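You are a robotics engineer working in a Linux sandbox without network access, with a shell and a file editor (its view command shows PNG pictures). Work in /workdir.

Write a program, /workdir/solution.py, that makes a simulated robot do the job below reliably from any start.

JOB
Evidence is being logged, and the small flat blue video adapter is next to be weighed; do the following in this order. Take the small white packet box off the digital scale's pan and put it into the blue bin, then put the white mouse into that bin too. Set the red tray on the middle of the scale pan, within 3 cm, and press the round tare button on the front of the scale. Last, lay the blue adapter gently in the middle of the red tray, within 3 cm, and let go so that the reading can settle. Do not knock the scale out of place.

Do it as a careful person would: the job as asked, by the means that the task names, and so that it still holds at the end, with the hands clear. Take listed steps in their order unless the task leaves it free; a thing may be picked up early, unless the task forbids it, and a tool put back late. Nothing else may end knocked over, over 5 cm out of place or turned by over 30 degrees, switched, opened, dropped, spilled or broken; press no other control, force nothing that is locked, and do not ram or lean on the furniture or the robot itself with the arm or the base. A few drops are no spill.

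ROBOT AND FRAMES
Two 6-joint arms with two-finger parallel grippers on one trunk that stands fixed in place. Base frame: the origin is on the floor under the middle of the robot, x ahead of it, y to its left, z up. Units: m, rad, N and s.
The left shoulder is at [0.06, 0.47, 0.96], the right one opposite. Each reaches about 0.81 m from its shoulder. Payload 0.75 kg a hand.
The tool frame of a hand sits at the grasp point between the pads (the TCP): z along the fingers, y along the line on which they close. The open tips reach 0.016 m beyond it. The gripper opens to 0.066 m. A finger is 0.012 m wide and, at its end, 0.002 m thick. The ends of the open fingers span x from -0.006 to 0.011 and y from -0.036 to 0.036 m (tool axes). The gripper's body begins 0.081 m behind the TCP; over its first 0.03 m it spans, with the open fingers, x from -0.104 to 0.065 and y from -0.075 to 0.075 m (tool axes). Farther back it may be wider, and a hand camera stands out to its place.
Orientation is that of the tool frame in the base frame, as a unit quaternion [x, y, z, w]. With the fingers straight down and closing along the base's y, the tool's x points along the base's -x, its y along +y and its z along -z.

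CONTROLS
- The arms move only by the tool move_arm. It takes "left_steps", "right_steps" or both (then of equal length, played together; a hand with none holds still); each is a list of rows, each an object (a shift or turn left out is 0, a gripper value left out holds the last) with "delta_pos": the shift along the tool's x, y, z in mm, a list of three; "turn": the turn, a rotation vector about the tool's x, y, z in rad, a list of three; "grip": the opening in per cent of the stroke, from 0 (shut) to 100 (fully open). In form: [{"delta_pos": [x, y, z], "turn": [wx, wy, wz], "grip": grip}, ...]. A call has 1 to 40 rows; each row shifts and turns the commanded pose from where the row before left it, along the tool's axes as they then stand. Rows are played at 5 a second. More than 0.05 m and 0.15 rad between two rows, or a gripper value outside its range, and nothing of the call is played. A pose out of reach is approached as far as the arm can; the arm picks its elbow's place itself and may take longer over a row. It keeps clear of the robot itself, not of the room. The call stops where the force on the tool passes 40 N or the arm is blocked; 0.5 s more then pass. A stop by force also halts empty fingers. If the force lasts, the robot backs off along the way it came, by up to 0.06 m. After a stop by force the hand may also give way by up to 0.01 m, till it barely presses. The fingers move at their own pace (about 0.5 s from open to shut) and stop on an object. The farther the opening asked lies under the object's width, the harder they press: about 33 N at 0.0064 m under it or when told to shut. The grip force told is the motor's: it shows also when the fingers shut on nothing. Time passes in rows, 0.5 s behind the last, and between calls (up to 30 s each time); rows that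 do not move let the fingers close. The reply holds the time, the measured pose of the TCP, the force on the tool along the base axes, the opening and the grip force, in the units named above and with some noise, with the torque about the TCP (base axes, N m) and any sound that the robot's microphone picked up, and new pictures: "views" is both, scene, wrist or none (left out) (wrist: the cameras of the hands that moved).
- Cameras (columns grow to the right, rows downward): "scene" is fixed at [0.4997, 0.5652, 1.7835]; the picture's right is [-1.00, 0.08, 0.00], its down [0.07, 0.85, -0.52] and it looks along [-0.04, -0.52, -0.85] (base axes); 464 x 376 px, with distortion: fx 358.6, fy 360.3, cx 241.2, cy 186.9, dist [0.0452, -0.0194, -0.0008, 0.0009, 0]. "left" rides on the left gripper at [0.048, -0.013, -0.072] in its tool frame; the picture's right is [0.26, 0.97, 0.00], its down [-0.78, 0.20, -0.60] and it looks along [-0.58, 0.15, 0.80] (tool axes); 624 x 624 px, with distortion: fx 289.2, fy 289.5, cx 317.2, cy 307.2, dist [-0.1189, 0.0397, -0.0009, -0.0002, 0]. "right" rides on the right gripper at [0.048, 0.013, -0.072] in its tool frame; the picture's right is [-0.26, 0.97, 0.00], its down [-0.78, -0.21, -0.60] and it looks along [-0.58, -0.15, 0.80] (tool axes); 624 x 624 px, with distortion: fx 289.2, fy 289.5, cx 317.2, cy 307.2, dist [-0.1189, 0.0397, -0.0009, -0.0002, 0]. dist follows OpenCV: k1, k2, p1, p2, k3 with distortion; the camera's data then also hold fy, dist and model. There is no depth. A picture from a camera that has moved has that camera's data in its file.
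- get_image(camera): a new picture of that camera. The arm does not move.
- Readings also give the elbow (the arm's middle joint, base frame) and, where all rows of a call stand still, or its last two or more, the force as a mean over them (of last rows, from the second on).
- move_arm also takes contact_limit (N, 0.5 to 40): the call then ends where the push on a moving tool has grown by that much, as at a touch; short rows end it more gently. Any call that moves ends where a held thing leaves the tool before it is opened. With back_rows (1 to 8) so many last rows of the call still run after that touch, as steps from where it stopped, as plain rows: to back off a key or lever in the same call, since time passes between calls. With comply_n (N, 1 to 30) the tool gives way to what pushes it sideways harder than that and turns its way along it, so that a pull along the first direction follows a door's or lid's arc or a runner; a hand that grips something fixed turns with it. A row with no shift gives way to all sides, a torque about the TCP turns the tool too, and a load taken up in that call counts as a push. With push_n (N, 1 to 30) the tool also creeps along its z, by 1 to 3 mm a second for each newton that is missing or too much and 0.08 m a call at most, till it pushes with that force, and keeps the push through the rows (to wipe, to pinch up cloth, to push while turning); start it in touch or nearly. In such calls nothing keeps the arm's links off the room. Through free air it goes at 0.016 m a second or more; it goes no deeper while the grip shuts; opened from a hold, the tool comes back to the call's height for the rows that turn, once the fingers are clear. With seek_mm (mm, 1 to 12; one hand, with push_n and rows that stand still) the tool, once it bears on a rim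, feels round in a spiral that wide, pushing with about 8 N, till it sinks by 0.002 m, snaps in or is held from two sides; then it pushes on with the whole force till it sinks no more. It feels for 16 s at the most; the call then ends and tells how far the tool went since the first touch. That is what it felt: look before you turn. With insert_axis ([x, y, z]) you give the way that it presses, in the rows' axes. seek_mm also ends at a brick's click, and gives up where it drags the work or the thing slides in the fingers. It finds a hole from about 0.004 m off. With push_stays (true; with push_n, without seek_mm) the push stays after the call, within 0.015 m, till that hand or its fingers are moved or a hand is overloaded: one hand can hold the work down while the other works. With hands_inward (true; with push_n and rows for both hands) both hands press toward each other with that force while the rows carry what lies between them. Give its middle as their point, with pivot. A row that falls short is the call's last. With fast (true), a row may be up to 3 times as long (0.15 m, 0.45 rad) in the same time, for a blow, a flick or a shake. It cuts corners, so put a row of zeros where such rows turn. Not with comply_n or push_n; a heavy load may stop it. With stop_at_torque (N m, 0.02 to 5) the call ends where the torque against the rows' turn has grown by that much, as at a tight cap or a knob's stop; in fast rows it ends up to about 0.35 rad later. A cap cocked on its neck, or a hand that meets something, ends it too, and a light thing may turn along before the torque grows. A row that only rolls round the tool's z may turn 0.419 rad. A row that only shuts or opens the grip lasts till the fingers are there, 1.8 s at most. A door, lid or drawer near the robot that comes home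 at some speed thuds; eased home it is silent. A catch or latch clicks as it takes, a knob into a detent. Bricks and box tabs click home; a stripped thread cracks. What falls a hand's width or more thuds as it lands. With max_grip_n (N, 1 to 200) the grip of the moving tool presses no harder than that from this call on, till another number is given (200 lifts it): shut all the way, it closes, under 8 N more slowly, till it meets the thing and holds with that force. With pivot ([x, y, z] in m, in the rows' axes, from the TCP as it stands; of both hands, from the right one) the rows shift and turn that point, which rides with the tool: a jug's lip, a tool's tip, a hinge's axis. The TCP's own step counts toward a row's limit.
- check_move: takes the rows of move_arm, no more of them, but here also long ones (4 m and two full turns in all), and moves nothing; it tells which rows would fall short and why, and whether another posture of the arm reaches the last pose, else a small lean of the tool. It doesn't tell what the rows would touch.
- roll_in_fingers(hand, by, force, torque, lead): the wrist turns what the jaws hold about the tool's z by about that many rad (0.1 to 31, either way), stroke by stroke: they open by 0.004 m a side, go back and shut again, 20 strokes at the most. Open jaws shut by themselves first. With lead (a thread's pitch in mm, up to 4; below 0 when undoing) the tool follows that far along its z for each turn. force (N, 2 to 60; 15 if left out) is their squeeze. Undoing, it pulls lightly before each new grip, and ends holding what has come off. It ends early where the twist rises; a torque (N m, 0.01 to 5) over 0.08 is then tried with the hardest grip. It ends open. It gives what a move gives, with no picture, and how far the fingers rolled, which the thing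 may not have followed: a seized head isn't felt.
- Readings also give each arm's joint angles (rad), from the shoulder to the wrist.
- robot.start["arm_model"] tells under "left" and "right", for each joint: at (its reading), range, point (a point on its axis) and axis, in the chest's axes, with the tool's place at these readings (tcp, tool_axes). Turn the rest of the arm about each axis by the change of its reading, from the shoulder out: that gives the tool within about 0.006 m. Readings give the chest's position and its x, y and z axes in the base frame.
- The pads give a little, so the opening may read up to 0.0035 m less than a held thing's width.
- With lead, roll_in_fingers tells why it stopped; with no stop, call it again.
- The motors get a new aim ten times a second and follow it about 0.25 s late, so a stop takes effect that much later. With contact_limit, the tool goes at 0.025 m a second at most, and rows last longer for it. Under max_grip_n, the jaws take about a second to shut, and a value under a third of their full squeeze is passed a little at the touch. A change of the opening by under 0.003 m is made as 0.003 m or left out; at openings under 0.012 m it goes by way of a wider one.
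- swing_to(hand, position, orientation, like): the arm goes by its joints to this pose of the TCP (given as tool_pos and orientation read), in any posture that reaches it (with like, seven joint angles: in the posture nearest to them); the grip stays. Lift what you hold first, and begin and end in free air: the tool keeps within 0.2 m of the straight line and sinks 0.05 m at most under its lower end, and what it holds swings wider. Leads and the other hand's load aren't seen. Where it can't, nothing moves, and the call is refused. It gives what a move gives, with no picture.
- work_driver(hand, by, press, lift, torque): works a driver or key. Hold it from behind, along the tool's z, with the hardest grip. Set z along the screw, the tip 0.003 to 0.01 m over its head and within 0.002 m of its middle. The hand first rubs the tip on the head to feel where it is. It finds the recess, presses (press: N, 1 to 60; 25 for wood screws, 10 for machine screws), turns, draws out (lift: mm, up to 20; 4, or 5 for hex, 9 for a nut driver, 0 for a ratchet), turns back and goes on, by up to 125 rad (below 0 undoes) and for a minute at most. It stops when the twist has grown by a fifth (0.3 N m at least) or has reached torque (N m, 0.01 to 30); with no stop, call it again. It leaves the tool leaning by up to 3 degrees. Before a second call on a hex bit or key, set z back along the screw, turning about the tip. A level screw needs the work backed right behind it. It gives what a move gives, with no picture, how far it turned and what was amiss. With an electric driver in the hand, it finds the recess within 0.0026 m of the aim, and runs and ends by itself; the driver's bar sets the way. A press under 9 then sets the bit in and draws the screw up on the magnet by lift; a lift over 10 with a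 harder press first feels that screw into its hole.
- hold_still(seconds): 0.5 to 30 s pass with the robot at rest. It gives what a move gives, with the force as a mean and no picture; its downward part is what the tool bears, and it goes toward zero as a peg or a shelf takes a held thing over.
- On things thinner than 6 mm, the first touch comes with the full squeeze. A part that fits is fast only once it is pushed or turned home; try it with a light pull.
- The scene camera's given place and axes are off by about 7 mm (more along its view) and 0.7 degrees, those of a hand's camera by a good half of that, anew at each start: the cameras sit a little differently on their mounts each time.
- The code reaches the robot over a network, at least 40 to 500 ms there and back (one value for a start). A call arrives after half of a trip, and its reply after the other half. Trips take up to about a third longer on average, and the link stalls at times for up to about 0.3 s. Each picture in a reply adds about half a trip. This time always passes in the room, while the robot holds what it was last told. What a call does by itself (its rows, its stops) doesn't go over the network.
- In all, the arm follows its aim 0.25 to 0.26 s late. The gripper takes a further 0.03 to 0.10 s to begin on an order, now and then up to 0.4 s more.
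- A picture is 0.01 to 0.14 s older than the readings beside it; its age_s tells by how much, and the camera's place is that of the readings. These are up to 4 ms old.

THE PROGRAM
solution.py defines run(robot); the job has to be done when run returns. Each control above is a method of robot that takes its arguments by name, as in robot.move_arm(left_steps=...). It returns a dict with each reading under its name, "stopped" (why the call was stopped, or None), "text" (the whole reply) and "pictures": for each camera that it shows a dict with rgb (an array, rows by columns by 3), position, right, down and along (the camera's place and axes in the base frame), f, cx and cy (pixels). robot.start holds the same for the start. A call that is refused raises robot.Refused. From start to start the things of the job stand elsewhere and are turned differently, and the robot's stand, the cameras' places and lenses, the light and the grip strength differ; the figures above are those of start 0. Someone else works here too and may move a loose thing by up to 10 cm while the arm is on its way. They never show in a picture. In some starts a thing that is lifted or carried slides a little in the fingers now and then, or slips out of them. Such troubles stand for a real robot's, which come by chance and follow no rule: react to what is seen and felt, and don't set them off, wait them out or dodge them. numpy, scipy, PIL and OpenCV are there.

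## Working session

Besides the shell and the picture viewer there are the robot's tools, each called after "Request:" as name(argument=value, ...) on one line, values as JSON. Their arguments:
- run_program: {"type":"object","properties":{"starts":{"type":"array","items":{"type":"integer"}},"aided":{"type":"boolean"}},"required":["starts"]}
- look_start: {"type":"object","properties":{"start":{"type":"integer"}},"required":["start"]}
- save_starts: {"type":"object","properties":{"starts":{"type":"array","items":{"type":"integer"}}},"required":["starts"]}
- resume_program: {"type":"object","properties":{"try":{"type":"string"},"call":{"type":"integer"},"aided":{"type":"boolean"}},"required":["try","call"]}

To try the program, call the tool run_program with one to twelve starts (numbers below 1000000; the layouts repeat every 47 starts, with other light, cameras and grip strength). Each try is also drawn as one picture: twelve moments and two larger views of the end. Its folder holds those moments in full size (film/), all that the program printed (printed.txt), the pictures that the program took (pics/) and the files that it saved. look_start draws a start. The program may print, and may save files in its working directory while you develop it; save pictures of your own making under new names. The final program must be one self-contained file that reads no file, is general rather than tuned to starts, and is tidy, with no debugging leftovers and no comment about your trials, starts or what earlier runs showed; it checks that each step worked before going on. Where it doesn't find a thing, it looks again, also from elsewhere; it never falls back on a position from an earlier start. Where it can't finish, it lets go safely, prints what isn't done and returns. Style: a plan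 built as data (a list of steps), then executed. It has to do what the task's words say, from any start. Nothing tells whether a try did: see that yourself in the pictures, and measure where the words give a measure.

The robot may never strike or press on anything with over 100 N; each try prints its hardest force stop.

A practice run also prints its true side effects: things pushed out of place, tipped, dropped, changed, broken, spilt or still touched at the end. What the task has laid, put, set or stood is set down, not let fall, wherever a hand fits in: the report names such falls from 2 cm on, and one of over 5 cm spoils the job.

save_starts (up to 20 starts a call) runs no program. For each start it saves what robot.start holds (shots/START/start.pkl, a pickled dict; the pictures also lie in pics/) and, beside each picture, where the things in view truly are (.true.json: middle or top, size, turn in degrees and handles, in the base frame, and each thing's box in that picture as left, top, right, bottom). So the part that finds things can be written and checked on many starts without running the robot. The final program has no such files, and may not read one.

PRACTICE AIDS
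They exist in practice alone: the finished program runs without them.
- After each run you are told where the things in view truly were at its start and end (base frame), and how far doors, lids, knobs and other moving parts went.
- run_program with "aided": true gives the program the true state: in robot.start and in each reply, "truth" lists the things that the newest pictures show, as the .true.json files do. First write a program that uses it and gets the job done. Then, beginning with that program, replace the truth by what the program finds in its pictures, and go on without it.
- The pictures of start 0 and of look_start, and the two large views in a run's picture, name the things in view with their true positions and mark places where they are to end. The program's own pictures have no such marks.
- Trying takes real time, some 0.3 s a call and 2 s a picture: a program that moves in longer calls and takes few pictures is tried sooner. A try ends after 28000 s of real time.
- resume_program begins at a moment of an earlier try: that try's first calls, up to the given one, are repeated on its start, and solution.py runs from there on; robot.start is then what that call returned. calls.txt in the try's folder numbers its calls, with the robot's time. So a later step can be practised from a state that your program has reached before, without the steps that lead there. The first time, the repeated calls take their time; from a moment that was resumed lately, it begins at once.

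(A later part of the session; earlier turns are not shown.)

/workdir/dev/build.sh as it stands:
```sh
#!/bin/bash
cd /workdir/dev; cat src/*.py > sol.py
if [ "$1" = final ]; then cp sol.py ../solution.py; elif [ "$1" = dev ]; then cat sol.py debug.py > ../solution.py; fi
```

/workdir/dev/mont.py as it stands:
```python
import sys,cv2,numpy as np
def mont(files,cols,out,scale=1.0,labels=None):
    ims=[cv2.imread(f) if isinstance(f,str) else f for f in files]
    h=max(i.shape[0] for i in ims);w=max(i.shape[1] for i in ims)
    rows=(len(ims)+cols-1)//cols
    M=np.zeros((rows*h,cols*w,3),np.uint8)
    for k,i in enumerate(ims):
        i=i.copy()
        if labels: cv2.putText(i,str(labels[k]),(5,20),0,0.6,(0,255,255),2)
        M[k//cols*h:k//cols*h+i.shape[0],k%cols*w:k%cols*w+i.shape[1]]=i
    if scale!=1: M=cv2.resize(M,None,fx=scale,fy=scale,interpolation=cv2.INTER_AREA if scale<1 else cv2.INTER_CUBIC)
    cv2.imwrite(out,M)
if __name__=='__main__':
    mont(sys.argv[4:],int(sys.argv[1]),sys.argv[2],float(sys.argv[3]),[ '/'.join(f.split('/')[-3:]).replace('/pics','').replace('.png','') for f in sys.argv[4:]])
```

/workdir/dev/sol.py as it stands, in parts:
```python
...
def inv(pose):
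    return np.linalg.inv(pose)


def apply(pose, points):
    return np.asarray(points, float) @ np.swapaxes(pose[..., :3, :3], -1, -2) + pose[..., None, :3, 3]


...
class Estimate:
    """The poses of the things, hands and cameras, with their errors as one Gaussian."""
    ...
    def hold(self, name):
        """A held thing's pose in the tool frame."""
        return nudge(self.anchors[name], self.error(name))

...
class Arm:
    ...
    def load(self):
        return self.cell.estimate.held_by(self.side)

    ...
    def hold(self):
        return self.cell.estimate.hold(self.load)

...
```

```bash
cd /workdir; grep -n "plan.*box\|grip .* force\|SETBACK" runs/016_start40/dbg.txt | cut -c1-200 | head -40; echo; for d in runs/019_*; do echo $d; grep "plan.*box\|SETB" $d/dbg.txt | cut -c1-160 | head -8; done
```

```text
13:plan r:box>bin r:mouse>bin cost 4825.9 tilt 70 target [ 0.655 -0.067  0.848] lean 6 10.3s
14:plan l:box>bin r:mouse>bin cost 40.6 tilt 43 target [ 0.613 -0.078  0.855] lean 11 31.2s
15:plan r:box>scale l:box>bin r:mouse>bin cost 4873.6 tilt 70 target [0.466 0.179 0.947] lean 4 21.8s
16:plan l:box>scale r:box>bin r:mouse>bin cost 9.5 tilt 23 target [0.453 0.108 0.945] lean 0 20.9s
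25:   #20 grip 0 -> 49.2 force 12.1
28:plan l:box>scale r:box>bin r:mouse>bin cost 8.1 tilt 90 target [0.449 0.113 0.945] lean 1 19.0s
30:SETBACK the box slipped out of the fingers
33:plan r:box>bin r:mouse>bin cost 2848.9 tilt 70 target [ 0.67  -0.104  0.855] lean 14 9.4s
34:plan l:box>bin r:mouse>bin cost 33.3 tilt 52 target [ 0.614 -0.068  0.853] lean 3 29.4s
35:plan r:box>scale l:box>bin r:mouse>bin cost 2865.5 tilt 70 target [0.476 0.15  0.946] lean 1 20.8s
36:plan l:box>scale r:box>bin r:mouse>bin cost 7.2 tilt 12 target [0.447 0.134 0.946] lean 1 38.0s
45:   #34 grip 0 -> 49.2 force 11.8
48:plan l:box>scale r:box>bin r:mouse>bin cost 4.7 tilt 90 target [0.447 0.121 0.945] lean 1 19.0s
58:   #47 grip 62 -> 62.2 force 0.0
61:plan r:box>bin r:mouse>bin cost 7.3 tilt 55 target [ 0.664 -0.123  0.845] lean 1 11.2s
72:   #60 grip 0 -> 49.2 force 11.7
75:plan r:box>bin r:mouse>bin cost 4.2 tilt 90 target [ 0.662 -0.115  0.844] lean 0 8.2s
85:   #73 grip 62 -> 62.2 force 0.1
101:   #88 grip 0 -> 60.7 force 22.0
114:   #100 grip 66 -> 65.9 force 0.0
126:   #111 grip 0 -> 2.2 force 32.4
139:   #124 grip 28 -> 28.1 force 0.1
153:   #138 grip 0 -> 1.9 force 32.5
166:   #150 grip 28 -> 28.1 force 0.1
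173:   #157 grip 0 -> 0.0 force 1.6
182:SETBACK the adapter is not where it was
191:   #172 grip 0 -> 39.2 force 12.5
205:   #186 grip 52 -> 52.2 force 0.0

runs/019_start125
plan l:box>bin r:mouse>bin cost 20.9 tilt 45 target [ 0.589 -0.008  0.846] lean 1 18.7s
plan l:box>bin r:mouse>bin cost 18.6 tilt 90 target [ 0.591 -0.009  0.846] lean 1 15.7s
SETBACK the adapter slipped out of the fingers
runs/019_start172
plan l:box>bin r:mouse>bin cost 16.0 tilt 45 target [ 0.594 -0.013  0.848] lean 3 17.9s
plan l:box>bin r:mouse>bin cost 11.8 tilt 90 target [ 0.594 -0.011  0.845] lean 1 6.5s
SETBACK the tray is not where it was
runs/019_start201
plan r:box>bin r:mouse>bin cost 6.7 tilt 64 target [ 0.613 -0.158  0.846] lean 3 6.3s
plan r:box>bin r:mouse>bin cost 1.3 tilt 90 target [ 0.613 -0.157  0.846] lean 2 4.9s
runs/019_start203
plan r:box>bin r:mouse>bin cost 11.9 tilt 67 target [ 0.619 -0.135  0.847] lean 4 7.7s
plan r:box>bin r:mouse>bin cost 6.0 tilt 90 target [ 0.569 -0.128  0.847] lean 3 5.1s
SETBACK the mouse is not where it was
SETBACK the adapter slipped out of the fingers
runs/019_start207
plan r:box>bin r:mouse>bin cost 11.2 tilt 70 target [ 0.667 -0.155  0.848] lean 6 19.3s
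plan r:box>bin r:mouse>bin cost 3.7 tilt 90 target [ 0.664 -0.153  0.847] lean 4 5.5s
SETBACK the box is not where it was
runs/019_start208
plan r:box>bin r:mouse>bin cost 9.6 tilt 68 target [ 0.584 -0.157  0.847] lean 4 6.4s
plan r:box>bin r:mouse>bin cost 3.0 tilt 90 target [ 0.59  -0.148  0.846] lean 2 5.1s
runs/019_start211
plan r:box>bin r:mouse>bin cost 12.5 tilt 37 target [ 0.655 -0.382  0.844] lean 0 18.7s
plan r:box>bin r:mouse>bin cost 9.8 tilt 90 target [ 0.656 -0.389  0.844] lean 0 5.0s
SETBACK the tray is not where it was
runs/019_start212
plan r:box>bin r:mouse>bin cost 6.9 tilt 66 target [ 0.634 -0.225  0.847] lean 3 6.7s
plan r:box>bin r:mouse>bin cost 1.6 tilt 90 target [ 0.636 -0.227  0.847] lean 2 5.4s
runs/019_start213
plan r:box>bin r:mouse>bin cost 10.7 tilt 62 target [ 0.616 -0.126  0.845] lean 1 7.0s
plan r:box>bin r:mouse>bin cost 5.0 tilt 90 target [ 0.615 -0.125  0.845] lean 1 5.3s
runs/019_start215
plan r:box>bin r:mouse>bin cost 13.2 tilt 60 target [ 0.576 -0.232  0.849] lean 4 21.6s
plan r:box>bin r:mouse>bin cost 5.7 tilt 90 target [ 0.624 -0.222  0.847] lean 3 5.4s
runs/019_start216
plan r:box>bin r:mouse>bin cost 9.3 tilt 61 target [ 0.665 -0.225  0.847] lean 3 6.3s
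plan r:box>bin r:mouse>bin cost 2.0 tilt 90 target [ 0.663 -0.228  0.846] lean 3 5.4s
runs/019_start219
plan l:box>bin r:mouse>bin cost 11.4 tilt 44 target [ 0.588 -0.014  0.847] lean 4 13.0s
plan l:box>bin r:mouse>bin cost 8.7 tilt 90 target [ 0.589 -0.011  0.847] lean 4 5.1s
SETBACK the mouse is not where it was
```

```bash
cd /workdir; python3 dev/mont.py 4 /tmp/m.png 0.62 runs/020_start313/pics/{021,024,033,038}_left.png runs/020_start322/pics/0{5,6,7}*_{left,right}.png 2>&1 | tail -1; ls runs/020_start322/pics/*.png | sed 's/.*\///' | tr '\n' ' '; ls runs/020_start313/film
```

```text
AttributeError: 'NoneType' object has no attribute 'shape'
000_left.png 000_right.png 000_scene.png 005_scene.png 006_right.png 007_scene.png 008_left.png 009_scene.png 011_right.png 015_left.png 018_left.png 022_left.png 026_left.png 032_left.png 036_left.png 037_scene.png 042_left.png 048_left.png 054_right.png 057_right.png 063_right.png 067_right.png 068_scene.png 072_right.png 073_scene.png 078_right.png 082_right.png 085_right.png 092_right.png 095_right.png 099_right.png 105_right.png 108_right.png 111_right.png 116_right.png 119_right.png 120_scene.png 124_right.png 129_right.png 133_right.png 137_right.png 143_right.png 148_right.png 149_scene.png 153_right.png 158_right.png 162_left.png 165_left.png 167_left.png 170_left.png 176_left.png 178_left.png 179_scene.png 183_left.png 188_left.png 190_left.png 193_left.png 201_left.png 204_left.png 211_left.png 213_left.png 217_left.png 222_left.png 224_left.png 225_scene.png 229_left.png 234_left.png 236_scene.png 00_0s.png
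01_20s.png
02_46s.png
03_91s.png
04_123s.png
05_194s.png
06_241s.png
07_281s.png
08_341s.png
09_382s.png
10_440s.png
11_472s.png
```

View /tmp/m.png

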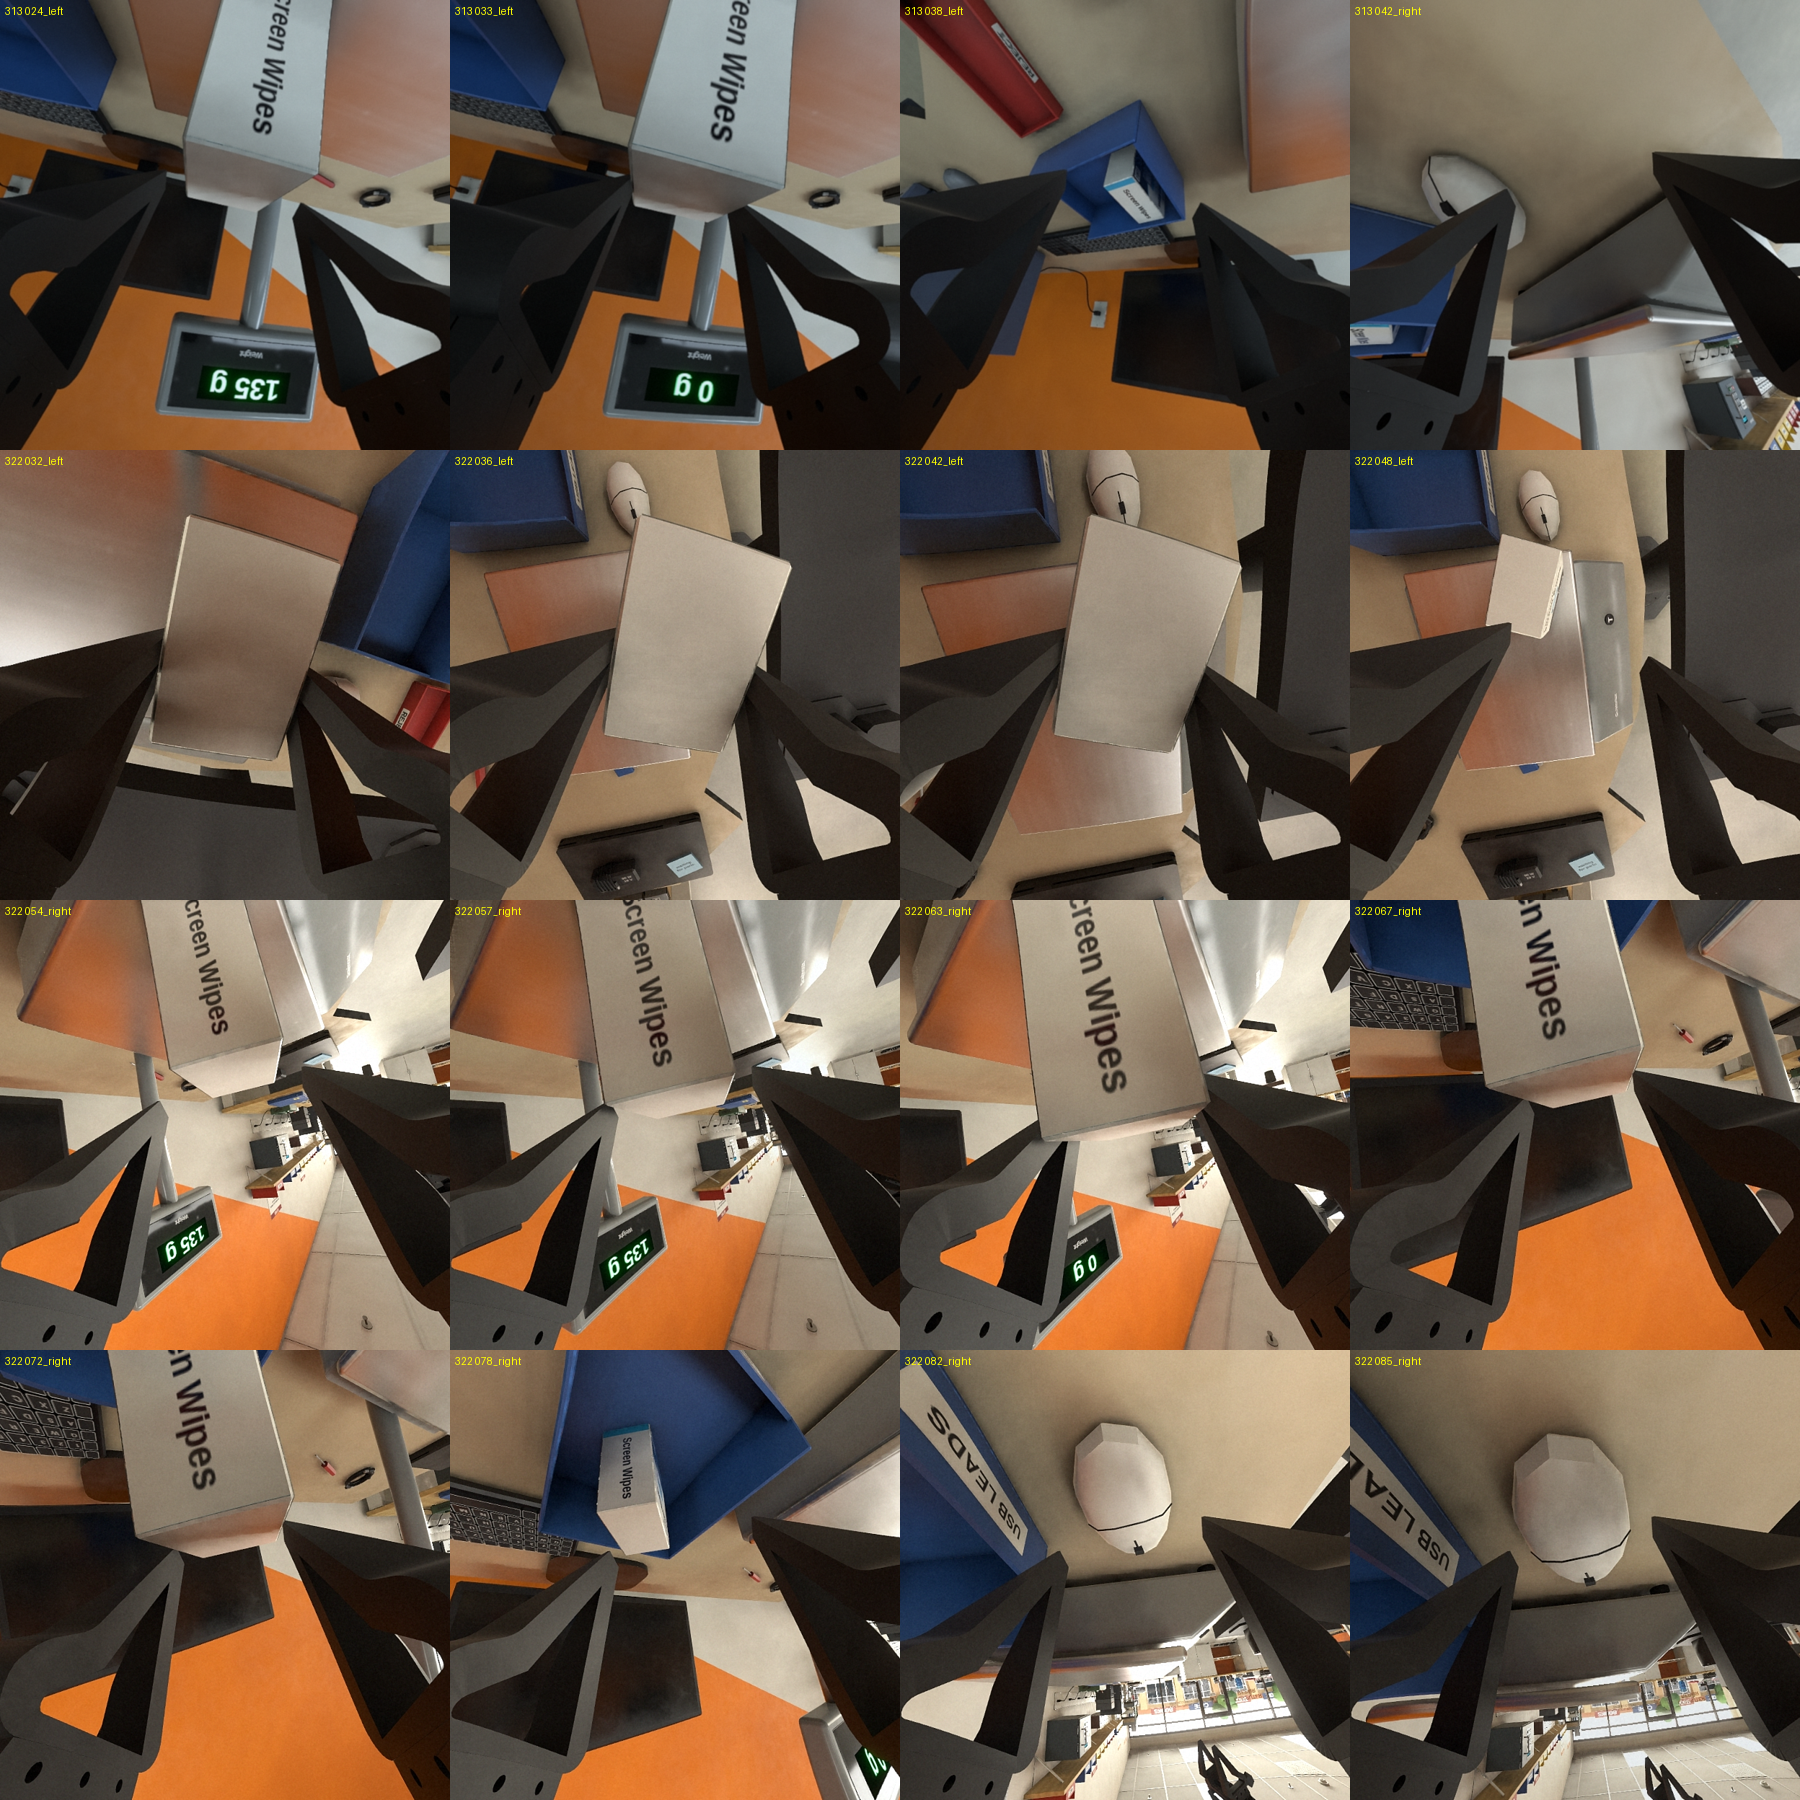

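```bash
cd /workdir; cat dev/src/e_estimate.py dev/src/f_search.py
```

```text
# ---------------------------------------------------------------- where everything is

def spreads(shifts, turns):
    return np.r_[np.broadcast_to(shifts, 3), np.broadcast_to(turns, 3) * DEGREE]


# The unknowns, six numbers each, and how far off they may be at first. Each arm has offsets in its
# joints, a camera that sits off its place, and a sway that changes as its posture does.
SWAY = spreads(0.003, 0.5)
UNKNOWNS = {
    "scene": spreads(0.007, 0.7),
    **{(side, "joints"): np.array([1.3, 1.3, 1.3, 2.5, 2.5, 2.5]) * DEGREE for side in SHOULDERS},
    **{(side, "mount"): spreads((0.004, 0.003, 0.0055), 0.4) for side in SHOULDERS},
    **{(side, "sway"): SWAY for side in SHOULDERS},
    **{name: spreads(0.01, 1) for name in SHAPES},
}
SLOTS = {key: slice(6 * index, 6 * index + 6) for index, key in enumerate(UNKNOWNS)}


class Estimate:
    """The poses of the things, hands and cameras, with their errors as one Gaussian."""

    def __init__(self):
        self.spread = np.diag(np.concatenate(list(UNKNOWNS.values())) ** 2)
        self.errors = np.zeros(len(self.spread))
        self.anchors, self.holders = {}, {}
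        self.joints, self.openings, self.mounts = {}, {}, {}

    def drift(self, key, kept, noise):
        """Keep so much of an unknown's value, and add noise to it."""
        slot, factors = SLOTS[key], np.ones(len(self.errors))
        factors[slot] = kept
        self.errors = self.errors * factors
        self.spread = self.spread * np.outer(factors, factors)
        self.spread[slot, slot] += np.diag(noise ** 2)

    def read_arm(self, side, tool):
        joints = joints_of(side, tool)
        kept = np.exp(-length(joints - self.joints.get(side, joints)) / 1.5)
        self.drift((side, "sway"), kept, SWAY * np.sqrt(1 - kept ** 2))
        self.joints[side] = joints

    def put(self, name, pose, spread, holder=None):
        """Start afresh with a thing at this pose; the spread of a held thing is in the tool's axes."""
        self.anchors[name] = inv(self.tool(holder)) @ pose if holder else pose
        self.holders[name] = holder
        self.drift(name, 0.0, spread)

    def lose(self, name):
        self.anchors.pop(name, None)
        self.holders.pop(name, None)

    def held_by(self, side):
        return next((name for name, holder in self.holders.items() if holder == side), None)

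    def error(self, key, errors=None):
        return (self.errors if errors is None else errors)[..., SLOTS[key]]

    def tool(self, side, errors=None):
        joints = self.joints[side] + self.error((side, "joints"), errors)
        return nudge(tool_of(side, joints), self.error((side, "sway"), errors))

    def joints_for(self, side, tool):
        """What the joints read when the tool truly has this pose."""
        return joints_of(side, nudge(tool, -self.error((side, "sway")))) - self.error((side, "joints"))

    def pose(self, name, errors=None):
        pose = nudge(self.anchors[name], self.error(name, errors))
        return self.tool(self.holders[name], errors) @ pose if self.holders[name] else pose

    def hold(self, name):
        """A held thing's pose in the tool frame."""
        return nudge(self.anchors[name], self.error(name))

    def camera(self, picture, errors=None):
        side = picture.camera
        if side == "scene":
            return nudge(picture.pose, self.error("scene", errors))
        return self.tool(side, errors) @ nudge(self.mounts[side], self.error((side, "mount"), errors))

    def surfaces(self, name):
        """The surfaces besides the desk on which the thing could be, as (owner, pose, half size)."""
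        return [(owner, self.pose(owner) @ frame(height * UP), half) for owner, (height, half) in SURFACES.items()
                if owner in self.anchors and not self.holders[owner]
                and list(SHAPES).index(owner) < list(SHAPES).index(name)]

    def ground(self, name, points):
        """The height at which the thing would rest over each point."""
        heights = np.full(len(points), DESK_TOP)
        for _, pose, half in self.surfaces(name):
            over = (np.abs(apply(inv(pose), points)[:, :2]) < half).all(1)
            heights[over] = np.maximum(heights[over], pose[2, 3])
        return heights


FINGERS = ["first finger", "second finger"]
SURE, CLEAR, SUPPORTED, REFUTED = 0.92, 0.78, 0.62, 0.35  # shares of a thing's outline that a picture bears out
STAGES = ((7, 6, 5, 4, 3), (3, 2.5, 2, 1.5), (1.5, 1.2, 1, 1))  # how far edges pull, in pixels


class View:
    """One picture set against an estimate, which it improves."""

    def __init__(self, picture, estimate):
        self.picture, self.estimate = picture, copy.deepcopy(estimate)
        self.support, self.seen_share, self.vague = {}, {}, {}
        balls = np.vstack([arm_balls(side, estimate.tool(side), estimate.openings[side])
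                           for side in SHOULDERS if side != picture.camera])
        self.balls = np.c_[apply(inv(estimate.camera(picture)), balls[:, :3]), balls[:, 3]]

    def bodies(self, errors=None):
        """Each known thing, and the fingers before the camera, as (shape, pose in the camera's frame)."""
        estimate, side = self.estimate, self.picture.camera
        to_camera = inv(estimate.camera(self.picture, errors))
        bodies = {name: (SHAPES[name], to_camera @ estimate.pose(name, errors)) for name in estimate.anchors}
        if side != "scene":
            tool = to_camera @ estimate.tool(side, errors)
            bodies.update({name: (FINGER, tool @ place)
                           for name, place in zip(FINGERS, finger_places(estimate.openings[side]))})
        return bodies

    def edges(self, names, errors=None):
        bodies = self.bodies(errors)
        edges = {name: Edges(self.picture, *bodies[name], [bodies[key] for key in bodies if key != name], self.balls)
                 for name in names}
        self.seen_share.update({name: edges[name].seen_share for name in names})
        return {name: edges[name] for name in names if edges[name].outline.sum() >= 8}

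    def guesses(self, names):
        """Starting points for a fit: many random values of the errors, of which the likeliest are varied further."""
        edges, root = self.edges(names), np.linalg.cholesky(self.estimate.spread)
        if not edges:
            return []
        seeds = self.estimate.errors[None]
        for tries, step, kept in ((4000, 1.7, 60), (40, 0.6, 20), (60, 0.3, 3)):
            draws = RANDOM.normal(size=(len(seeds), tries, len(root)))
            draws *= RANDOM.uniform(0.1, step, (len(seeds), tries, 1))
            errors = (seeds[:, None] + draws @ root.T).reshape(-1, len(root))
            bodies = self.bodies(errors)
            scores = sum(len(edges[name].local) ** 0.5 * edges[name].rough_match(bodies[name][1], 3) for name in edges)
            order = np.argsort(-scores)
            if len(seeds) > 1:
                order = order[np.sort(np.unique(order // tries, return_index=True)[1])]
            seeds = errors[order[:kept]]
        return list(seeds)

    def fit(self, names, errors=None, stages=STAGES):
        """Draw the estimate onto the picture's edges, from coarse to fine, and note each body's support."""
        estimate = self.estimate
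        errors = estimate.errors if errors is None else errors
        information = prior = inv(estimate.spread)
        edges = {}
        for stage in stages:
            edges = self.edges(names, errors)
            varied = self.bodies(errors + np.vstack([0 * errors, 1e-6 * np.eye(len(errors))]))
            slopes, scales = {}, {}
            for name in edges:
                twists = gap(varied[name][1][0], varied[name][1][1:]).T / 1e-6
                self.vague[name] = np.trace(twists[:3] @ estimate.spread @ twists[:3].T) > 0.013 ** 2
                slopes[name] = edges[name].by_twist @ twists
                doubt = np.sqrt(((slopes[name] @ estimate.spread) * slopes[name]).sum(1).mean())
                size = length(edges[name].pixels.std(0))
                scales[name] = np.clip(min(doubt, size / 4) / 7, 0.25, 1.5)
                edges[name].search(int(3 * max(1.0, stage[0] * scales[name])) + 1)
            for width in stage:
                bodies, information, pull = self.bodies(errors), prior, prior @ (estimate.errors - errors)
                for name in edges:
                    own_width = max(1.0, width * scales[name])
                    way, total = edges[name].pull(bodies[name][1], own_width)
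                    weights = total / (total + 0.15) / (3 * own_width) ** 2
                    information = information + slopes[name].T @ (slopes[name] * weights[:, None])
                    pull = pull + slopes[name].T @ (weights * way)
                errors = errors + 1.4 * np.linalg.solve(information, pull)
        bodies = self.bodies(errors)
        for name, found in edges.items():
            total = found.pull(bodies[name][1], 1.5)[1]
            self.support[name] = np.where(found.spill(), -1, np.minimum(total / 0.4, 1))[found.outline].mean()
        self.merit = sum(self.support[name] * found.outline.sum() for name, found in edges.items())
        self.strain = (errors - estimate.errors) @ prior @ (errors - estimate.errors)
        estimate.errors, estimate.spread = errors, inv(information)
        self.found_edges = edges
        return self

    def shades(self, name, scale):
        """The picture's colours, as logarithms, along the thing's outline scaled about its middle."""
        edges = self.found_edges[name]
        pixels = edges.pixels[edges.outline]
        return np.log(self.picture.sample(None, (scale * pixels + (1 - scale) * pixels.mean(0))[None])[0] ** 2 + 0.01)

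    def on_desk(self, name):
        return not self.estimate.holders[name] and self.estimate.pose(name)[2, 3] < DESK_TOP + 0.003

    def looks_light(self, name):
        """Whether the thing is among the lightest in the picture; off the desk it may lie in shade."""
        usual = 2 * np.log(np.percentile(self.picture.channels[None][..., 1], 75))
        return np.percentile(self.shades(name, 0.55)[:, 1], 70) > usual - (0.15 if self.on_desk(name) else 0.6)

    def looks_white(self, name):
        """Whether the thing is without hue and lighter than the desk, which a grey one is not."""
        red, green, blue = np.percentile(self.shades(name, 0.55), 70, axis=0)
        plain = -0.2 < red - blue < 0.3 and 0.05 < green - np.median(self.shades(name, 1.5)[:, 1]) < 1.0
        return self.looks_light(name) and (plain if self.on_desk(name) else red - blue > -0.8)

    def trusts(self, name):
        """Whether a match can be relied on. Edges without colour are easily mistaken, most so if the place is vague."""
        if name not in FINGERS and SHAPES[name].colour == "white" and self.on_desk(name):
            return self.support[name] >= CLEAR and self.looks_light(name)
        if name in FINGERS or SHAPES[name].colour:
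            return self.support[name] >= SUPPORTED
        if self.vague[name]:
            return self.support[name] >= SURE and self.seen_share[name] > 0.25
        return self.support[name] >= CLEAR


def register(picture, estimate, names):
    """The best fit of these bodies to the picture, out of several beginnings."""
    guesses = View(picture, estimate).guesses(names)
    starts = [(errors, STAGES) for errors in [None, *guesses[:1]]] + [(errors, STAGES[1:]) for errors in guesses]
    fits = [View(picture, estimate).fit(names, *start) for start in starts]
    return max(fits, key=lambda fit: fit.merit - fit.strain / 4)


# ---------------------------------------------------------------- finding things

WORK_AREA = (np.array([0.2, -0.75]), np.array([0.85, 0.75]))
ANYWHERE = spreads((0.05, 0.05, 0.0005), (0.4, 0.4, 20))
RESTING = spreads((0.012, 0.012, 0.0005), (0.4, 0.4, 10))
IN_HAND = spreads((0.004, 0.001, 0.004), (2, 5, 2))


def likely_spots(view, name, rest, around, radius):
    """Spots on the desk or a surface over which the thing's middle may be, with the picture's cell of each."""
    picture, estimate, shape = view.picture, view.estimate, SHAPES[name]
    camera = estimate.camera(picture)
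    distance = length(camera[:3, 3] - (around if radius < 1 else (0.5, camera[1, 3] / 2, DESK_TOP)))
    size = length(shape.high[:2] - shape.low[:2]) / 2 * picture.focal[0] / distance
    shrink = int(np.clip(size / 14, 1, 4))
    grid = block(*(np.arange(-0.1 * side, 1.1 * side, 2 * shrink) for side in picture.size), [1])
    rays = np.c_[(grid[:, :2] - picture.centre) / picture.focal, grid[:, 2]] @ camera[:3, :3].T
    half_height = np.ptp(shape.corners @ rest[2]) / 2
    spots, cells = [], []
    for level, height in enumerate([DESK_TOP] + [pose[2, 3] for _, pose, _ in estimate.surfaces(name)]):
        span = (height + half_height - camera[2, 3]) / np.minimum(rays[:, 2], -1e-6)
        points = camera[:3, 3] + rays * span[:, None] - half_height * UP
        keep = (span > 0) & ((points[:, :2] > WORK_AREA[0]) & (points[:, :2] < WORK_AREA[1])).all(1)
        keep &= (length((points - around)[:, :2]) < radius) & (np.abs(estimate.ground(name, points) - height) < 1e-6)
        if shape.colour and keep.any():
            extent = np.sort(shape.high[:2] - shape.low[:2])
            probes = np.vstack([ring(0.28 * extent[0], 6), ring(0.8 * extent[1], 8)]) + half_height * UP
            pixels = picture.project(apply(inv(camera), points[keep][None] + probes[:, None]))
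            values = np.hstack([picture.sample(shape.colour, chunk)
                                for chunk in np.array_split(pixels, 1 + keep.sum() // 30000, axis=1)])
            keep[keep] = np.sort(values[:6], axis=0)[-3] - np.sort(values[6:], axis=0)[2] > 0.35
        spots.append(points[keep])
        cells.append(np.floor(grid[keep, :2] / 70) @ (1, 100) + 10000 * level)
    return np.vstack(spots), np.concatenate(cells), size, shrink


def rough_poses(view, name, around, radius, rests):
    """The few poses of the thing that match the picture best, out of a grid of spots and turns."""
    shape, to_camera = SHAPES[name], inv(view.estimate.camera(view.picture))
    others = [body for key, body in view.bodies().items() if key != name]
    ranked = []
    for rest in rests:
        spots, cells, size, shrink = likely_spots(view, name, rest, around, radius)
        span = TURNS.get(name, np.pi)
        rotations = about(2, np.linspace(-span, span, 4 * int(span * max(size / shrink, 9) / 7 + 1), endpoint=False))
        for cell, rotation in itertools.product(np.unique(cells), rotations @ rest):
            poses = resting(name, rotation, spots[cells == cell])
            edges = Edges(view.picture, shape, to_camera @ resting(name, rotation, spots[cells == cell].mean(0)))
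            if edges.seen_share > 0.3:
                scores = edges.rough_match(to_camera @ poses, shrink)
                ranked.append((scores.max() * edges.seen_share ** 0.3, poses[scores.argmax()]))
    rescored = []
    for _, pose in sorted(ranked, key=lambda entry: -entry[0])[:40]:
        edges = Edges(view.picture, shape, to_camera @ pose, others, view.balls)
        if edges.seen_share > 0.3:
            rescored.append((edges.rough_match(to_camera @ pose[None], shrink)[0] * edges.seen_share ** 0.3, pose))
    chosen = []
    for _, pose in sorted(rescored, key=lambda entry: -entry[0]):
        if not any(near(pose, other, 0.015, 25 * DEGREE) for other in chosen):
            chosen.append(pose)
    return chosen[:6]


def search(view, name, around, radius, rests):
    """The thing's pose where the picture shows it clearly, and how well it is borne out."""
    best, best_score, needed = None, 0.0, SURE if name == "box" else CLEAR  # many edges could pass for a box's
    for pose in rough_poses(view, name, around, radius, rests):
        trial = View(view.picture, view.estimate)
        trial.estimate.put(name, pose, RESTING)
        trial.fit([name])
        support, share = trial.support.get(name, 0.0), trial.seen_share[name]
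        if support < needed or share < 0.35 or (SHAPES[name].colour == "white" and not trial.looks_white(name)):
            continue
        score = support * share ** 0.2
        if score > best_score:
            best, best_score = trial.estimate.pose(name), score
    return best, best_score


def seen_hold(picture, estimate, name):
    """The held thing's pose in the tool frame as the picture shows it, however it has slid between the pads."""
    view, shape, side = register(picture, estimate, [name]), SHAPES[name], picture.camera
    best, support = view.estimate.hold(name), view.support.get(name, 1)
    if support > (SURE if name == "box" else SUPPORTED):  # a box that slides keeps its long edges where they were
        return best
    tool = inv(estimate.camera(picture)) @ estimate.tool(side)
    others = [body for key, body in view.bodies().items() if key != name]
    steps, ranked = block(range(-3, 4), [0], range(-3, 4)), []
    for angle, slide in itertools.product(np.arange(-60, 61, 5) * DEGREE, 0.014 * steps):
        slid = frame(slide, about(1, angle)) @ best
        if shape.distance(slid, [TIP * UP / 2])[0] < 0.012:
            edges, holds = Edges(picture, shape, tool @ slid, others), shift(slid, 0.002 * steps)
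            if edges.seen_share > view.seen_share[name] / 2:
                scores = edges.rough_match(tool @ holds, 3) - 0.15 * abs(angle)
                ranked.append((scores.max(), angle, holds[scores.argmax()]))
    best, to_beat = estimate.hold(name), max(support + 0.05, 0.85)
    for _, angle, hold in sorted(ranked, key=lambda entry: -entry[0])[:12]:
        trial = View(picture, estimate)
        trial.estimate.put(name, estimate.tool(side) @ hold, IN_HAND, side)
        score = trial.fit([name], stages=STAGES[1:]).support.get(name, 0) - 0.1 * abs(angle)
        if score > to_beat:
            best, to_beat = trial.estimate.hold(name), score
    return best
```

```bash
cd /workdir; cat dev/src/c_arms.py; sed -n 10,60p runs/016_start5/dbg.txt | cut -c1-200
```

```text
# ---------------------------------------------------------------- the arms

SHOULDERS = {"left": np.array([0.06, 0.47, 0.96]), "right": np.array([0.06, -0.47, 0.96])}
UPPER_ARM, FOREARM, HAND = 0.3059, 0.3, 0.1997
REACH, EASY, UTMOST = 0.597, -0.016, 0.006  # of the wrist from the shoulder, and how much more is easy or possible
JOINT_RANGE = np.array([(-3.03, -1.6, 0.12, -3.03, -1.8, -3.03), (3.03, 1.4, 3.0, 3.03, 2.18, 3.03)])
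FULL_OPENING, TIP = 0.066, 0.016
DOWN = np.diag([-1.0, 1.0, -1.0])


def other_side(side):
    return "left" if side == "right" else "right"


def elbow_of(side, joints):
    return SHOULDERS[side] + (about(2, joints[..., 0]) @ about(1, joints[..., 1]))[..., 2] * UPPER_ARM


def wrist_of(tool):
    return tool[..., :3, 3] - HAND * tool[..., :3, 2]


def tool_of(side, joints):
    swing, lift, bend, twist, flex, roll = np.moveaxis(joints, -1, 0)
    forearm = about(2, swing) @ about(1, lift + bend)
    hand = forearm @ about(2, twist) @ about(1, flex) @ about(2, roll)
    return frame(elbow_of(side, joints) + forearm[..., 2] * FOREARM + hand[..., 2] * HAND, hand)


def joints_of(side, tool):
    """Joint angles, elbow up, for a pose of the tool."""
    x, y, z = np.moveaxis(wrist_of(tool) - SHOULDERS[side], -1, 0)
    square = x * x + y * y + z * z
    bend = np.arccos(np.clip((square - UPPER_ARM ** 2 - FOREARM ** 2) / (2 * UPPER_ARM * FOREARM), -1, 1))
    swing = np.arctan2(y, x)
    lift = np.arctan2(np.hypot(x, y), z) - np.arctan2(FOREARM * np.sin(bend), UPPER_ARM + FOREARM * np.cos(bend))
    hand = about(1, -lift - bend) @ about(2, -swing) @ tool[..., :3, :3]
    return np.stack([swing, lift, bend, np.arctan2(hand[..., 1, 2], hand[..., 0, 2]),
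                     np.arccos(np.clip(hand[..., 2, 2], -1, 1)), np.arctan2(hand[..., 2, 1], -hand[..., 2, 0])], -1)


def overreach(side, tool):
    return length(wrist_of(tool) - SHOULDERS[side]) - REACH


def within_reach(side, tool, stretch=0.0):
    """The pose, drawn level towards the shoulder if the arm is too short for it."""
    arm = wrist_of(tool) - SHOULDERS[side]
    level = arm * (1, 1, 0)
    excess = length(level) - np.sqrt(np.maximum((REACH + stretch) ** 2 - arm[..., 2] ** 2, 0.01))
    return shift(tool, -np.maximum(excess, 0)[..., None] * unit(level))


def pointing(heading, tilt):
    """The tool tilted from straight down towards the heading, with its camera on the underside."""
    return about(2, heading) @ about(1, -np.asarray(tilt)) @ DOWN


def wedge(*sections):
    return np.array([(x * half, y, z) for half, inner, outer, z in sections for x in (-1, 1) for y in (inner, outer)])


FINGER = Shape([wedge((0.0051, 0.0009, 0.0028, 0.017), (0.0167, 0.0033, 0.018, -0.03))], "dark",
               [wedge((0.0167, 0.0033, 0.018, -0.03), (0.022, 0.003, 0.03, -0.045), (0.028, 0.003, 0.03, -0.08))],
               step=0.002, lowest_edge=-0.025)


def finger_places(opening):
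    return [frame([0, side * opening / 2, 0], about(2, np.pi * (side < 0))) for side in (-1, 1)]


def rods(*ends):
    """Balls (x, y, z, radius) strung between pairs of end balls."""
    return np.vstack([np.linspace(start, end, 1 + int(np.ceil(length(np.subtract(start, end)) / (start[3] + end[3]))))
                      for start, end in ends])


FINGER_BALLS = rods(*(pair for x in (-1, 1) for pair in (
    ((0.004 * x, 0.002, 0.0135, 0.0025), (0.011 * x, 0.011, -0.03, 0.007)),
    ((0.013 * x, 0.017, -0.047, 0.012), (0.017 * x, 0.016, -0.07, 0.013)))))
BODY_BALLS = rods(((0.024, -0.063, -0.093, 0.013), (0.024, 0.063, -0.093, 0.013)),
                  ((-0.024, -0.063, -0.093, 0.013), (-0.024, 0.063, -0.093, 0.013)),
                  ((0, -0.056, -0.103, 0.022), (0, 0.056, -0.103, 0.022)),
                  ((0.053, -0.014, -0.082, 0.016), (0.053, 0.014, -0.082, 0.016)),
                  ((-0.07, 0, -0.12, 0.032), (-0.098, 0, -0.122, 0.034)),
                  ((0, 0, -0.135, 0.048), (0, 0, -0.21, 0.048)))


def hand_balls(opening):
    """Balls that fill the hand, in the tool frame: the fingers first, then the body."""
    finger = FINGER_BALLS + (0, opening / 2, 0, 0)
    return np.vstack([finger, finger * (1, -1, 1, 1), BODY_BALLS])


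def arm_balls(side, tool, opening):
    """Balls that fill the whole arm, in the base frame."""
    hand = hand_balls(opening)
    wrist, elbow, shoulder = (np.append(point, 0.04) for point in (
        wrist_of(tool), elbow_of(side, joints_of(side, tool)), SHOULDERS[side]))
    return np.vstack([np.c_[apply(tool, hand[:, :3]), hand[:, 3] + 0.008],
                      np.linspace(wrist, elbow, 8), np.linspace(elbow, shoulder, 8)])
#9 look right ['bin'] 0.9s | sca? 1.00/0.1 (8 -0 0 y-0) | box? 1.00/0.1 (7 1 0 y-1) | bin 1.00/0.9 (7 -3 -0 y-0) | 0 0.85/1.0 | 1 1.00/1.0
   #10 t36 r n13 to [ 0.318 -0.266  1.107] err [ 2.1  1.  -0.6] 0.2 F[9.3, 7.0, 2.3] w66.0 b-2/-0 e1.33
#11 look right ['mouse'] 1.1s | sca 1.00/0.6 (9 0 -0 y-0) | box 1.00/1.0 (8 1 -0 y-1) | bin 0.80/0.5 (7 -3 -0 y-1) | tra 0.92/0.6 (3 -1 1 y-0) | mou 1.00/1.0 (5 -1 1 y0) | ada 0.98/0.7 (11 -1 -0 y1) |
plan r:box>bin r:mouse>bin cost 9.2 tilt 67 target [ 0.682 -0.211  0.849] lean 4 9.8s
   #13 t58 r n23 to [0.46  0.039 1.084] err [-1.   3.1 -3. ] 0.8 F[-1.2, -2.1, 5.2] w66.0 b-14/12 e0.43
#14 look right ['box'] 1.3s | sca 0.98/0.4 (9 1 -0 y-1) | box 1.00/0.8 (8 0 0 y-1) | bin 1.00/0.4 (8 -2 -0 y-1) | 0? 0.39/1.0 | 1 0.92/1.0
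   #15 t61 r n1 to [0.46  0.039 1.084] err [ 0.7 -1.9  5.6] 0.8 F[2.6, 9.1, 4.9] w66.0 b-5/9 e0.48
   #16 t63 r n3 to [0.477 0.04  1.058] err [-1.  -0.5 -5. ] 0.8 F[-8.3, -19.5, -1.5] w66.0 b2/-3 e0.51
#17 look right ['box'] 1.4s | sca 0.97/0.4 (9 1 -0 y-1) | box 1.00/0.7 (8 -0 0 y-1) | bin 1.00/0.4 (8 -2 -0 y-1) | 0? 0.40/1.0 | 1 1.00/1.0
   #18 t66 r n1 to [0.481 0.04  1.052] err [ 1.6  0.8 -5.2] 0.6 F[-11.0, -23.0, -3.3] w66.0 b-10/9 e0.48
   #19 t68 r n1 to [0.481 0.04  1.052] err [ 0.7  0.3 -5.3] 0.5 F[6.8, 15.1, 4.2] w66.0 b-20/11 e0.49
   #20 t69 r n1 to [0.481 0.04  1.052] err [-0.3 -0.8  5.5] 0.7 F[-5.1, -10.8, -2.6] w66.0 b-8/1 e0.51
   #21 t71 r n1 to [0.481 0.04  1.052] err [-0.6 -2.1  0.5] 0.5 F[-5.2, -11.1, 0.7] w66.0 b-4/-4 e0.50
   #22 t73 r n8 to [0.495 0.04  1.028] err [-2.2  4.1 -3.2] 0.5 F[-10.3, -18.9, 0.3] w66.0 b-16/8 e0.49
   #23 t75 r n1 to [0.495 0.04  1.028] err [1.8 0.7 4.7] 0.8 F[-1.0, 1.2, 1.4] w66.0 b-18/20 e0.48
   #24 grip 0 -> 49.2 force 13.1
   #25 t79 r n5 to [0.479 0.041 1.063] err [ 0.1 -0.1 -3.6] 0.2 F[5.0, 10.9, -6.0] w49.2 b-19/13 e0.47
#26 look right [] 0.8s | sca 0.99/0.2 (9 0 0 y-1) | box 1.00/0.6 (8 -0 1 y-1 t1/0) | bin 0.83/0.3 (8 -2 -0 y-1) | 0? 0.42/0.4 | 1? 0.92/0.5
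plan r:box>bin r:mouse>bin cost 2.3 tilt 90 target [ 0.684 -0.21   0.846] lean 3 9.2s
   #28 t103 r n23 to [ 0.657 -0.213  1.045] err [-3.2 -3.   3.1] 0.5 F[1.0, 1.7, 3.6] w49.2 b-8/1 e0.60
#29 look right ['bin'] 3.3s | box 1.00/0.6 (7 -3 2 y-1 t9/11) | bin? 0.88/0.1 (8 -2 0 y-1) | 0? 1.00/0.5 | 1? 0.12/0.6
#30 look scene ['bin'] 1.0s | sca 0.97/0.7 (9 0 -0 y-1) | box 1.00/0.8 (7 -2 4 y-1 t10/11) | bin 0.71/0.7 (8 -1 -0 y-1) | tra 0.99/1.0 (3 -2 0 y-1) | mou 0.89/1.0 (3 1 1 y0) | ada 0.99/1.0 (11 -0 0 y1
SETBACK the box has slid in the fingers
plan r:box>bin r:mouse>bin cost 2.9 tilt 90 target [ 0.683 -0.209  0.848] lean 3 8.9s
   #31 t119 r n4 to [ 0.658 -0.207  1.058] err [ 0.8  2.1 -2.8] 0.7 F[-10.4, -9.7, -1.8] w49.2 b-12/2 e0.58
#32 look right ['bin'] 0.5s | box 1.00/0.6 (7 -1 2 y-1 t3/4) | 0? 1.00/0.5 | 1? 0.30/0.6
#33 look scene ['bin'] 1.0s | sca 0.97/0.7 (9 0 -0 y-1) | box 1.00/0.8 (7 -1 3 y-1 t4/4) | bin 0.71/0.7 (8 -1 -0 y-1) | tra 1.00/1.0 (3 -2 1 y-1) | mou 0.88/1.0 (3 1 1 y0) | ada 0.99/1.0 (12 0 0 y1)
   #34 t122 r n1 to [ 0.658 -0.207  1.058] err [ 0.2 -0.1 -2.1] 0.4 F[-21.1, -19.0, -4.3] w49.2 b-17/3 e0.58
   #35 t124 r n5 to [ 0.665 -0.201  1.008] err [-1.2  0.2  3.1] 0.5 F[1.4, 1.6, 5.0] w49.2 b-11/-0 e0.62
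   #36 t126 r n4 to [ 0.665 -0.201  0.968] err [ 0.1  1.4 -1.4] 0.6 F[-7.8, -4.6, 2.9] w49.2 b-9/-5 e0.69
#37 look right ['bin'] 0.8s | box 1.00/0.6 (6 -1 1 y-1 t3/4) | bin 0.96/0.2 (8 -0 0 y-0) | 0? 1.00/0.5 | 1? 0.32/0.6
   #38 t128 r n1 to [ 0.666 -0.201  0.961] err [ 1.2 -1.3 -1.5] 0.2 F[0.6, 0.3, 2.9] w49.2 b-13/-3 e0.70
   #39 t130 r n9 to [ 0.666 -0.201  0.943] err [ 1.  -0.8  4. ] 0.7 F[5.6, 5.3, 3.4] w49.2 touch b-13/-3 e0.70
   #40 grip 62 -> 62.0 force 0.0
   #41 t135 r n11 to [ 0.661 -0.206  1.057] err [-0.4 -1.2  7.7] 0.9 F[2.2, -0.2, -7.6] w62.0 b-8/3 e0.57
#42 look right ['box'] 1.0s | bin? 0.99/0.1 (7 -0 -0 y-1) | 0 1.00/1.0 | 1! 0.34/1.0
SETBACK the box is not where it was
   #43 t143 r n19 to [ 0.568 -0.261  1.069] err [-1.  -1.5  0.5] 0.5 F[24.7, 10.0, 8.9] w66.0 b-8/3 e0.72
#44 look right ['box'] 1.4s | sca? 0.98/0.1 (9 -1 -0 y-1) | box 0.99/1.0 (8 1 0 y-1) | bin? 0.48/0.9 (8 -1 -0 y-1) | 0? 0.62/1.0 | 1 1.00/1.0
plan r:mouse>bin cost 1.8 tilt 6 target [ 0.603 -0.18   0.852] lean 9 3.2s
   #45 t152 r n18 to [ 0.39  -0.245  0.922] err [ 0.2 -0.3 -1.1] 0.1 F[13.0, 9.9, -1.8] w66.0 b-10/3 e1.55
#46 look right ['mouse'] 1.6s | bin? 1.00/0.1 (7 -1 -0 y-1) | tra 1.00/1.0 (4 -3 0 y-1) | mou 0.90/1.0 (6 -3 1 y-1) | 0 1.00/1.0 | 1 0.96/1.0
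   #47 t155 r n1 to [ 0.392 -0.249  0.922] err [-0.   0.6  0.8] 0.3 F[-0.1, 1.2, -9.5] w66.0 b-8/3 e1.54
   #48 t156 r n3 to [ 0.394 -0.252  0.893] err [-1.  -1.8 -0.4] 0.3 F[1.7, 1.6, 6.2] w66.0 b-6/-3 e1.60
#49 look right ['mouse'] 3.0s | tra 0.99/1.0 (4 -3 0 y-1) | mou 0.87/1.0 (6 -3 1 y-1) | 0 1.00/1.0 | 1 1.00/1.0
   #50 t161 r n1 to [ 0.394 -0.253  0.886] err [ 0.9 -0.4 -0. ] 0.2 F[1.7, 2.1, 5.8] w66.0 b-6/-3 e1.60
   #51 t163 r n7 to [ 0.396 -0.256  0.858] err [-0.9  0.9 -0.3] 0.3 F[0.3, 1.6, 6.3] w66.0 b-6/-4 e1.64
   #52 grip 0 -> 60.8 force 22.5
   #53 t166 r n5 to [ 0.393 -0.251  0.892] err [1.3 0.4 0.2] 0.4 F[1.0, -1.1, -9.6] w60.8 b-14/7 e1.59
#54 look right [] 0.9s | tra 0.98/0.8 (3 -3 1 y-1) | mou 0.82/1.0 (6 -2 0 y-1 t4/0) | 0? 1.00/0.8 | 1? 1.00/0.9
plan r:mouse>bin cost 1.5 tilt 90 target [ 0.6   -0.185  0.853] lean 11 2.6s
```

```bash
cd /workdir/dev; bash build.sh none; cat > h1.py <<'E'
import pickle,glob,sys,numpy as np
import sol
from sol import *
name=sys.argv[1]
for f in sorted(glob.glob('../runs/%s*/studies.pkl'%sys.argv[2])):
    try: S=pickle.load(open(f,'rb'))
    except Exception as e: print(f,e); continue
    out=[];last=None
    for s in S:
        d=s[3]
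        if d['holders'].get(name):
            e=Estimate(); e.__dict__.update(d)
            try: h=inv(e.hold(name))
            except Exception: continue
            p=apply(h,np.array([[0,0,0.008]]))[0]*1000
            ang=np.degrees(np.arctan2(h[0,2],-h[2,2]))
            cur=np.r_[p,ang]
            if last is None or np.abs(cur-last).max()>3: out.append('#%d(%.0f %.0f %.0f a%.0f)'%(s[0],*cur)); last=cur
        else:
            if last is not None: out.append('|')
            last=None
    print(f.split('/')[2],' '.join(out))
E
OMP_NUM_THREADS=1 python3 h1.py box 01[5-9]
```

```text
015_start27 #22(-18 3 84 a64) #27(-19 0 89 a67) |
015_start28 #22(-19 0 71 a63) |
015_start29 #24(-2 1 88 a60) |
015_start32 #25(-11 -1 84 a64) |
015_start33 #22(1 -1 72 a28) | #46(8 -0 75 a-38) |
015_start35 #22(-3 -1 77 a63) #27(-3 -0 81 a61) |
015_start36 #21(-14 1 86 a67) |
015_start37 #22(-12 2 88 a65) |
015_start38 #22(-10 0 89 a69) #26(-9 -0 100 a70) |
015_start39 #23(-10 1 80 a65) |
015_start40 #22(-3 0 90 a23) #25(-3 0 94 a24) | #46(11 -1 83 a-53) |
015_start6 #24(-5 -0 91 a44) | #48(11 -1 82 a-56) |
016_start1 #21(-5 0 79 a36) |
016_start2 #22(-20 -2 80 a65) |
016_start3 #22(-15 1 88 a66) |
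016_start4 #21(-15 -0 81 a60) |
016_start40 #22(0 -0 83 a23) | #36(1 -2 77 a12) | #62(1 -0 83 a-55) |
016_start41 #22(-5 1 89 a33) | #47(6 1 90 a-46) |
016_start42 #22(-20 -0 88 a64) |
016_start43 #21(-19 1 83 a62) #24(-20 -0 87 a67) |
016_start44 #22(-14 -3 74 a62) |
016_start46 #27(-12 -0 86 a66) #31(-10 0 90 a65) |
016_start5 #26(-14 1 85 a67) #30(-15 -0 98 a73) |
016_start8 #21(-10 -1 84 a63) #25(-9 -1 87 a64) |
018_start125 #32(-7 1 87 a44) | #46(0 -1 80 a57) |
019_start125 #33(-5 1 86 a45) |
019_start172 #41(-8 0 90 a45) |
019_start201 #28(-13 -0 81 a63) |
019_start203 #25(-13 -1 85 a67) |
019_start207 #21(-10 -2 91 a70) |
019_start208 #25(-9 -1 93 a69) |
019_start211 #29(1 -0 79 a37) #31(-3 0 95 a37) #32(-2 -0 102 a37) |
019_start212 #21(-10 -1 85 a66) |
019_start213 #21(-20 1 80 a62) #25(-20 -1 84 a65) |
019_start215 #21(-23 -2 71 a60) |
019_start216 #22(-18 -1 78 a61) |
019_start219 #27(-7 -0 85 a44) |
```

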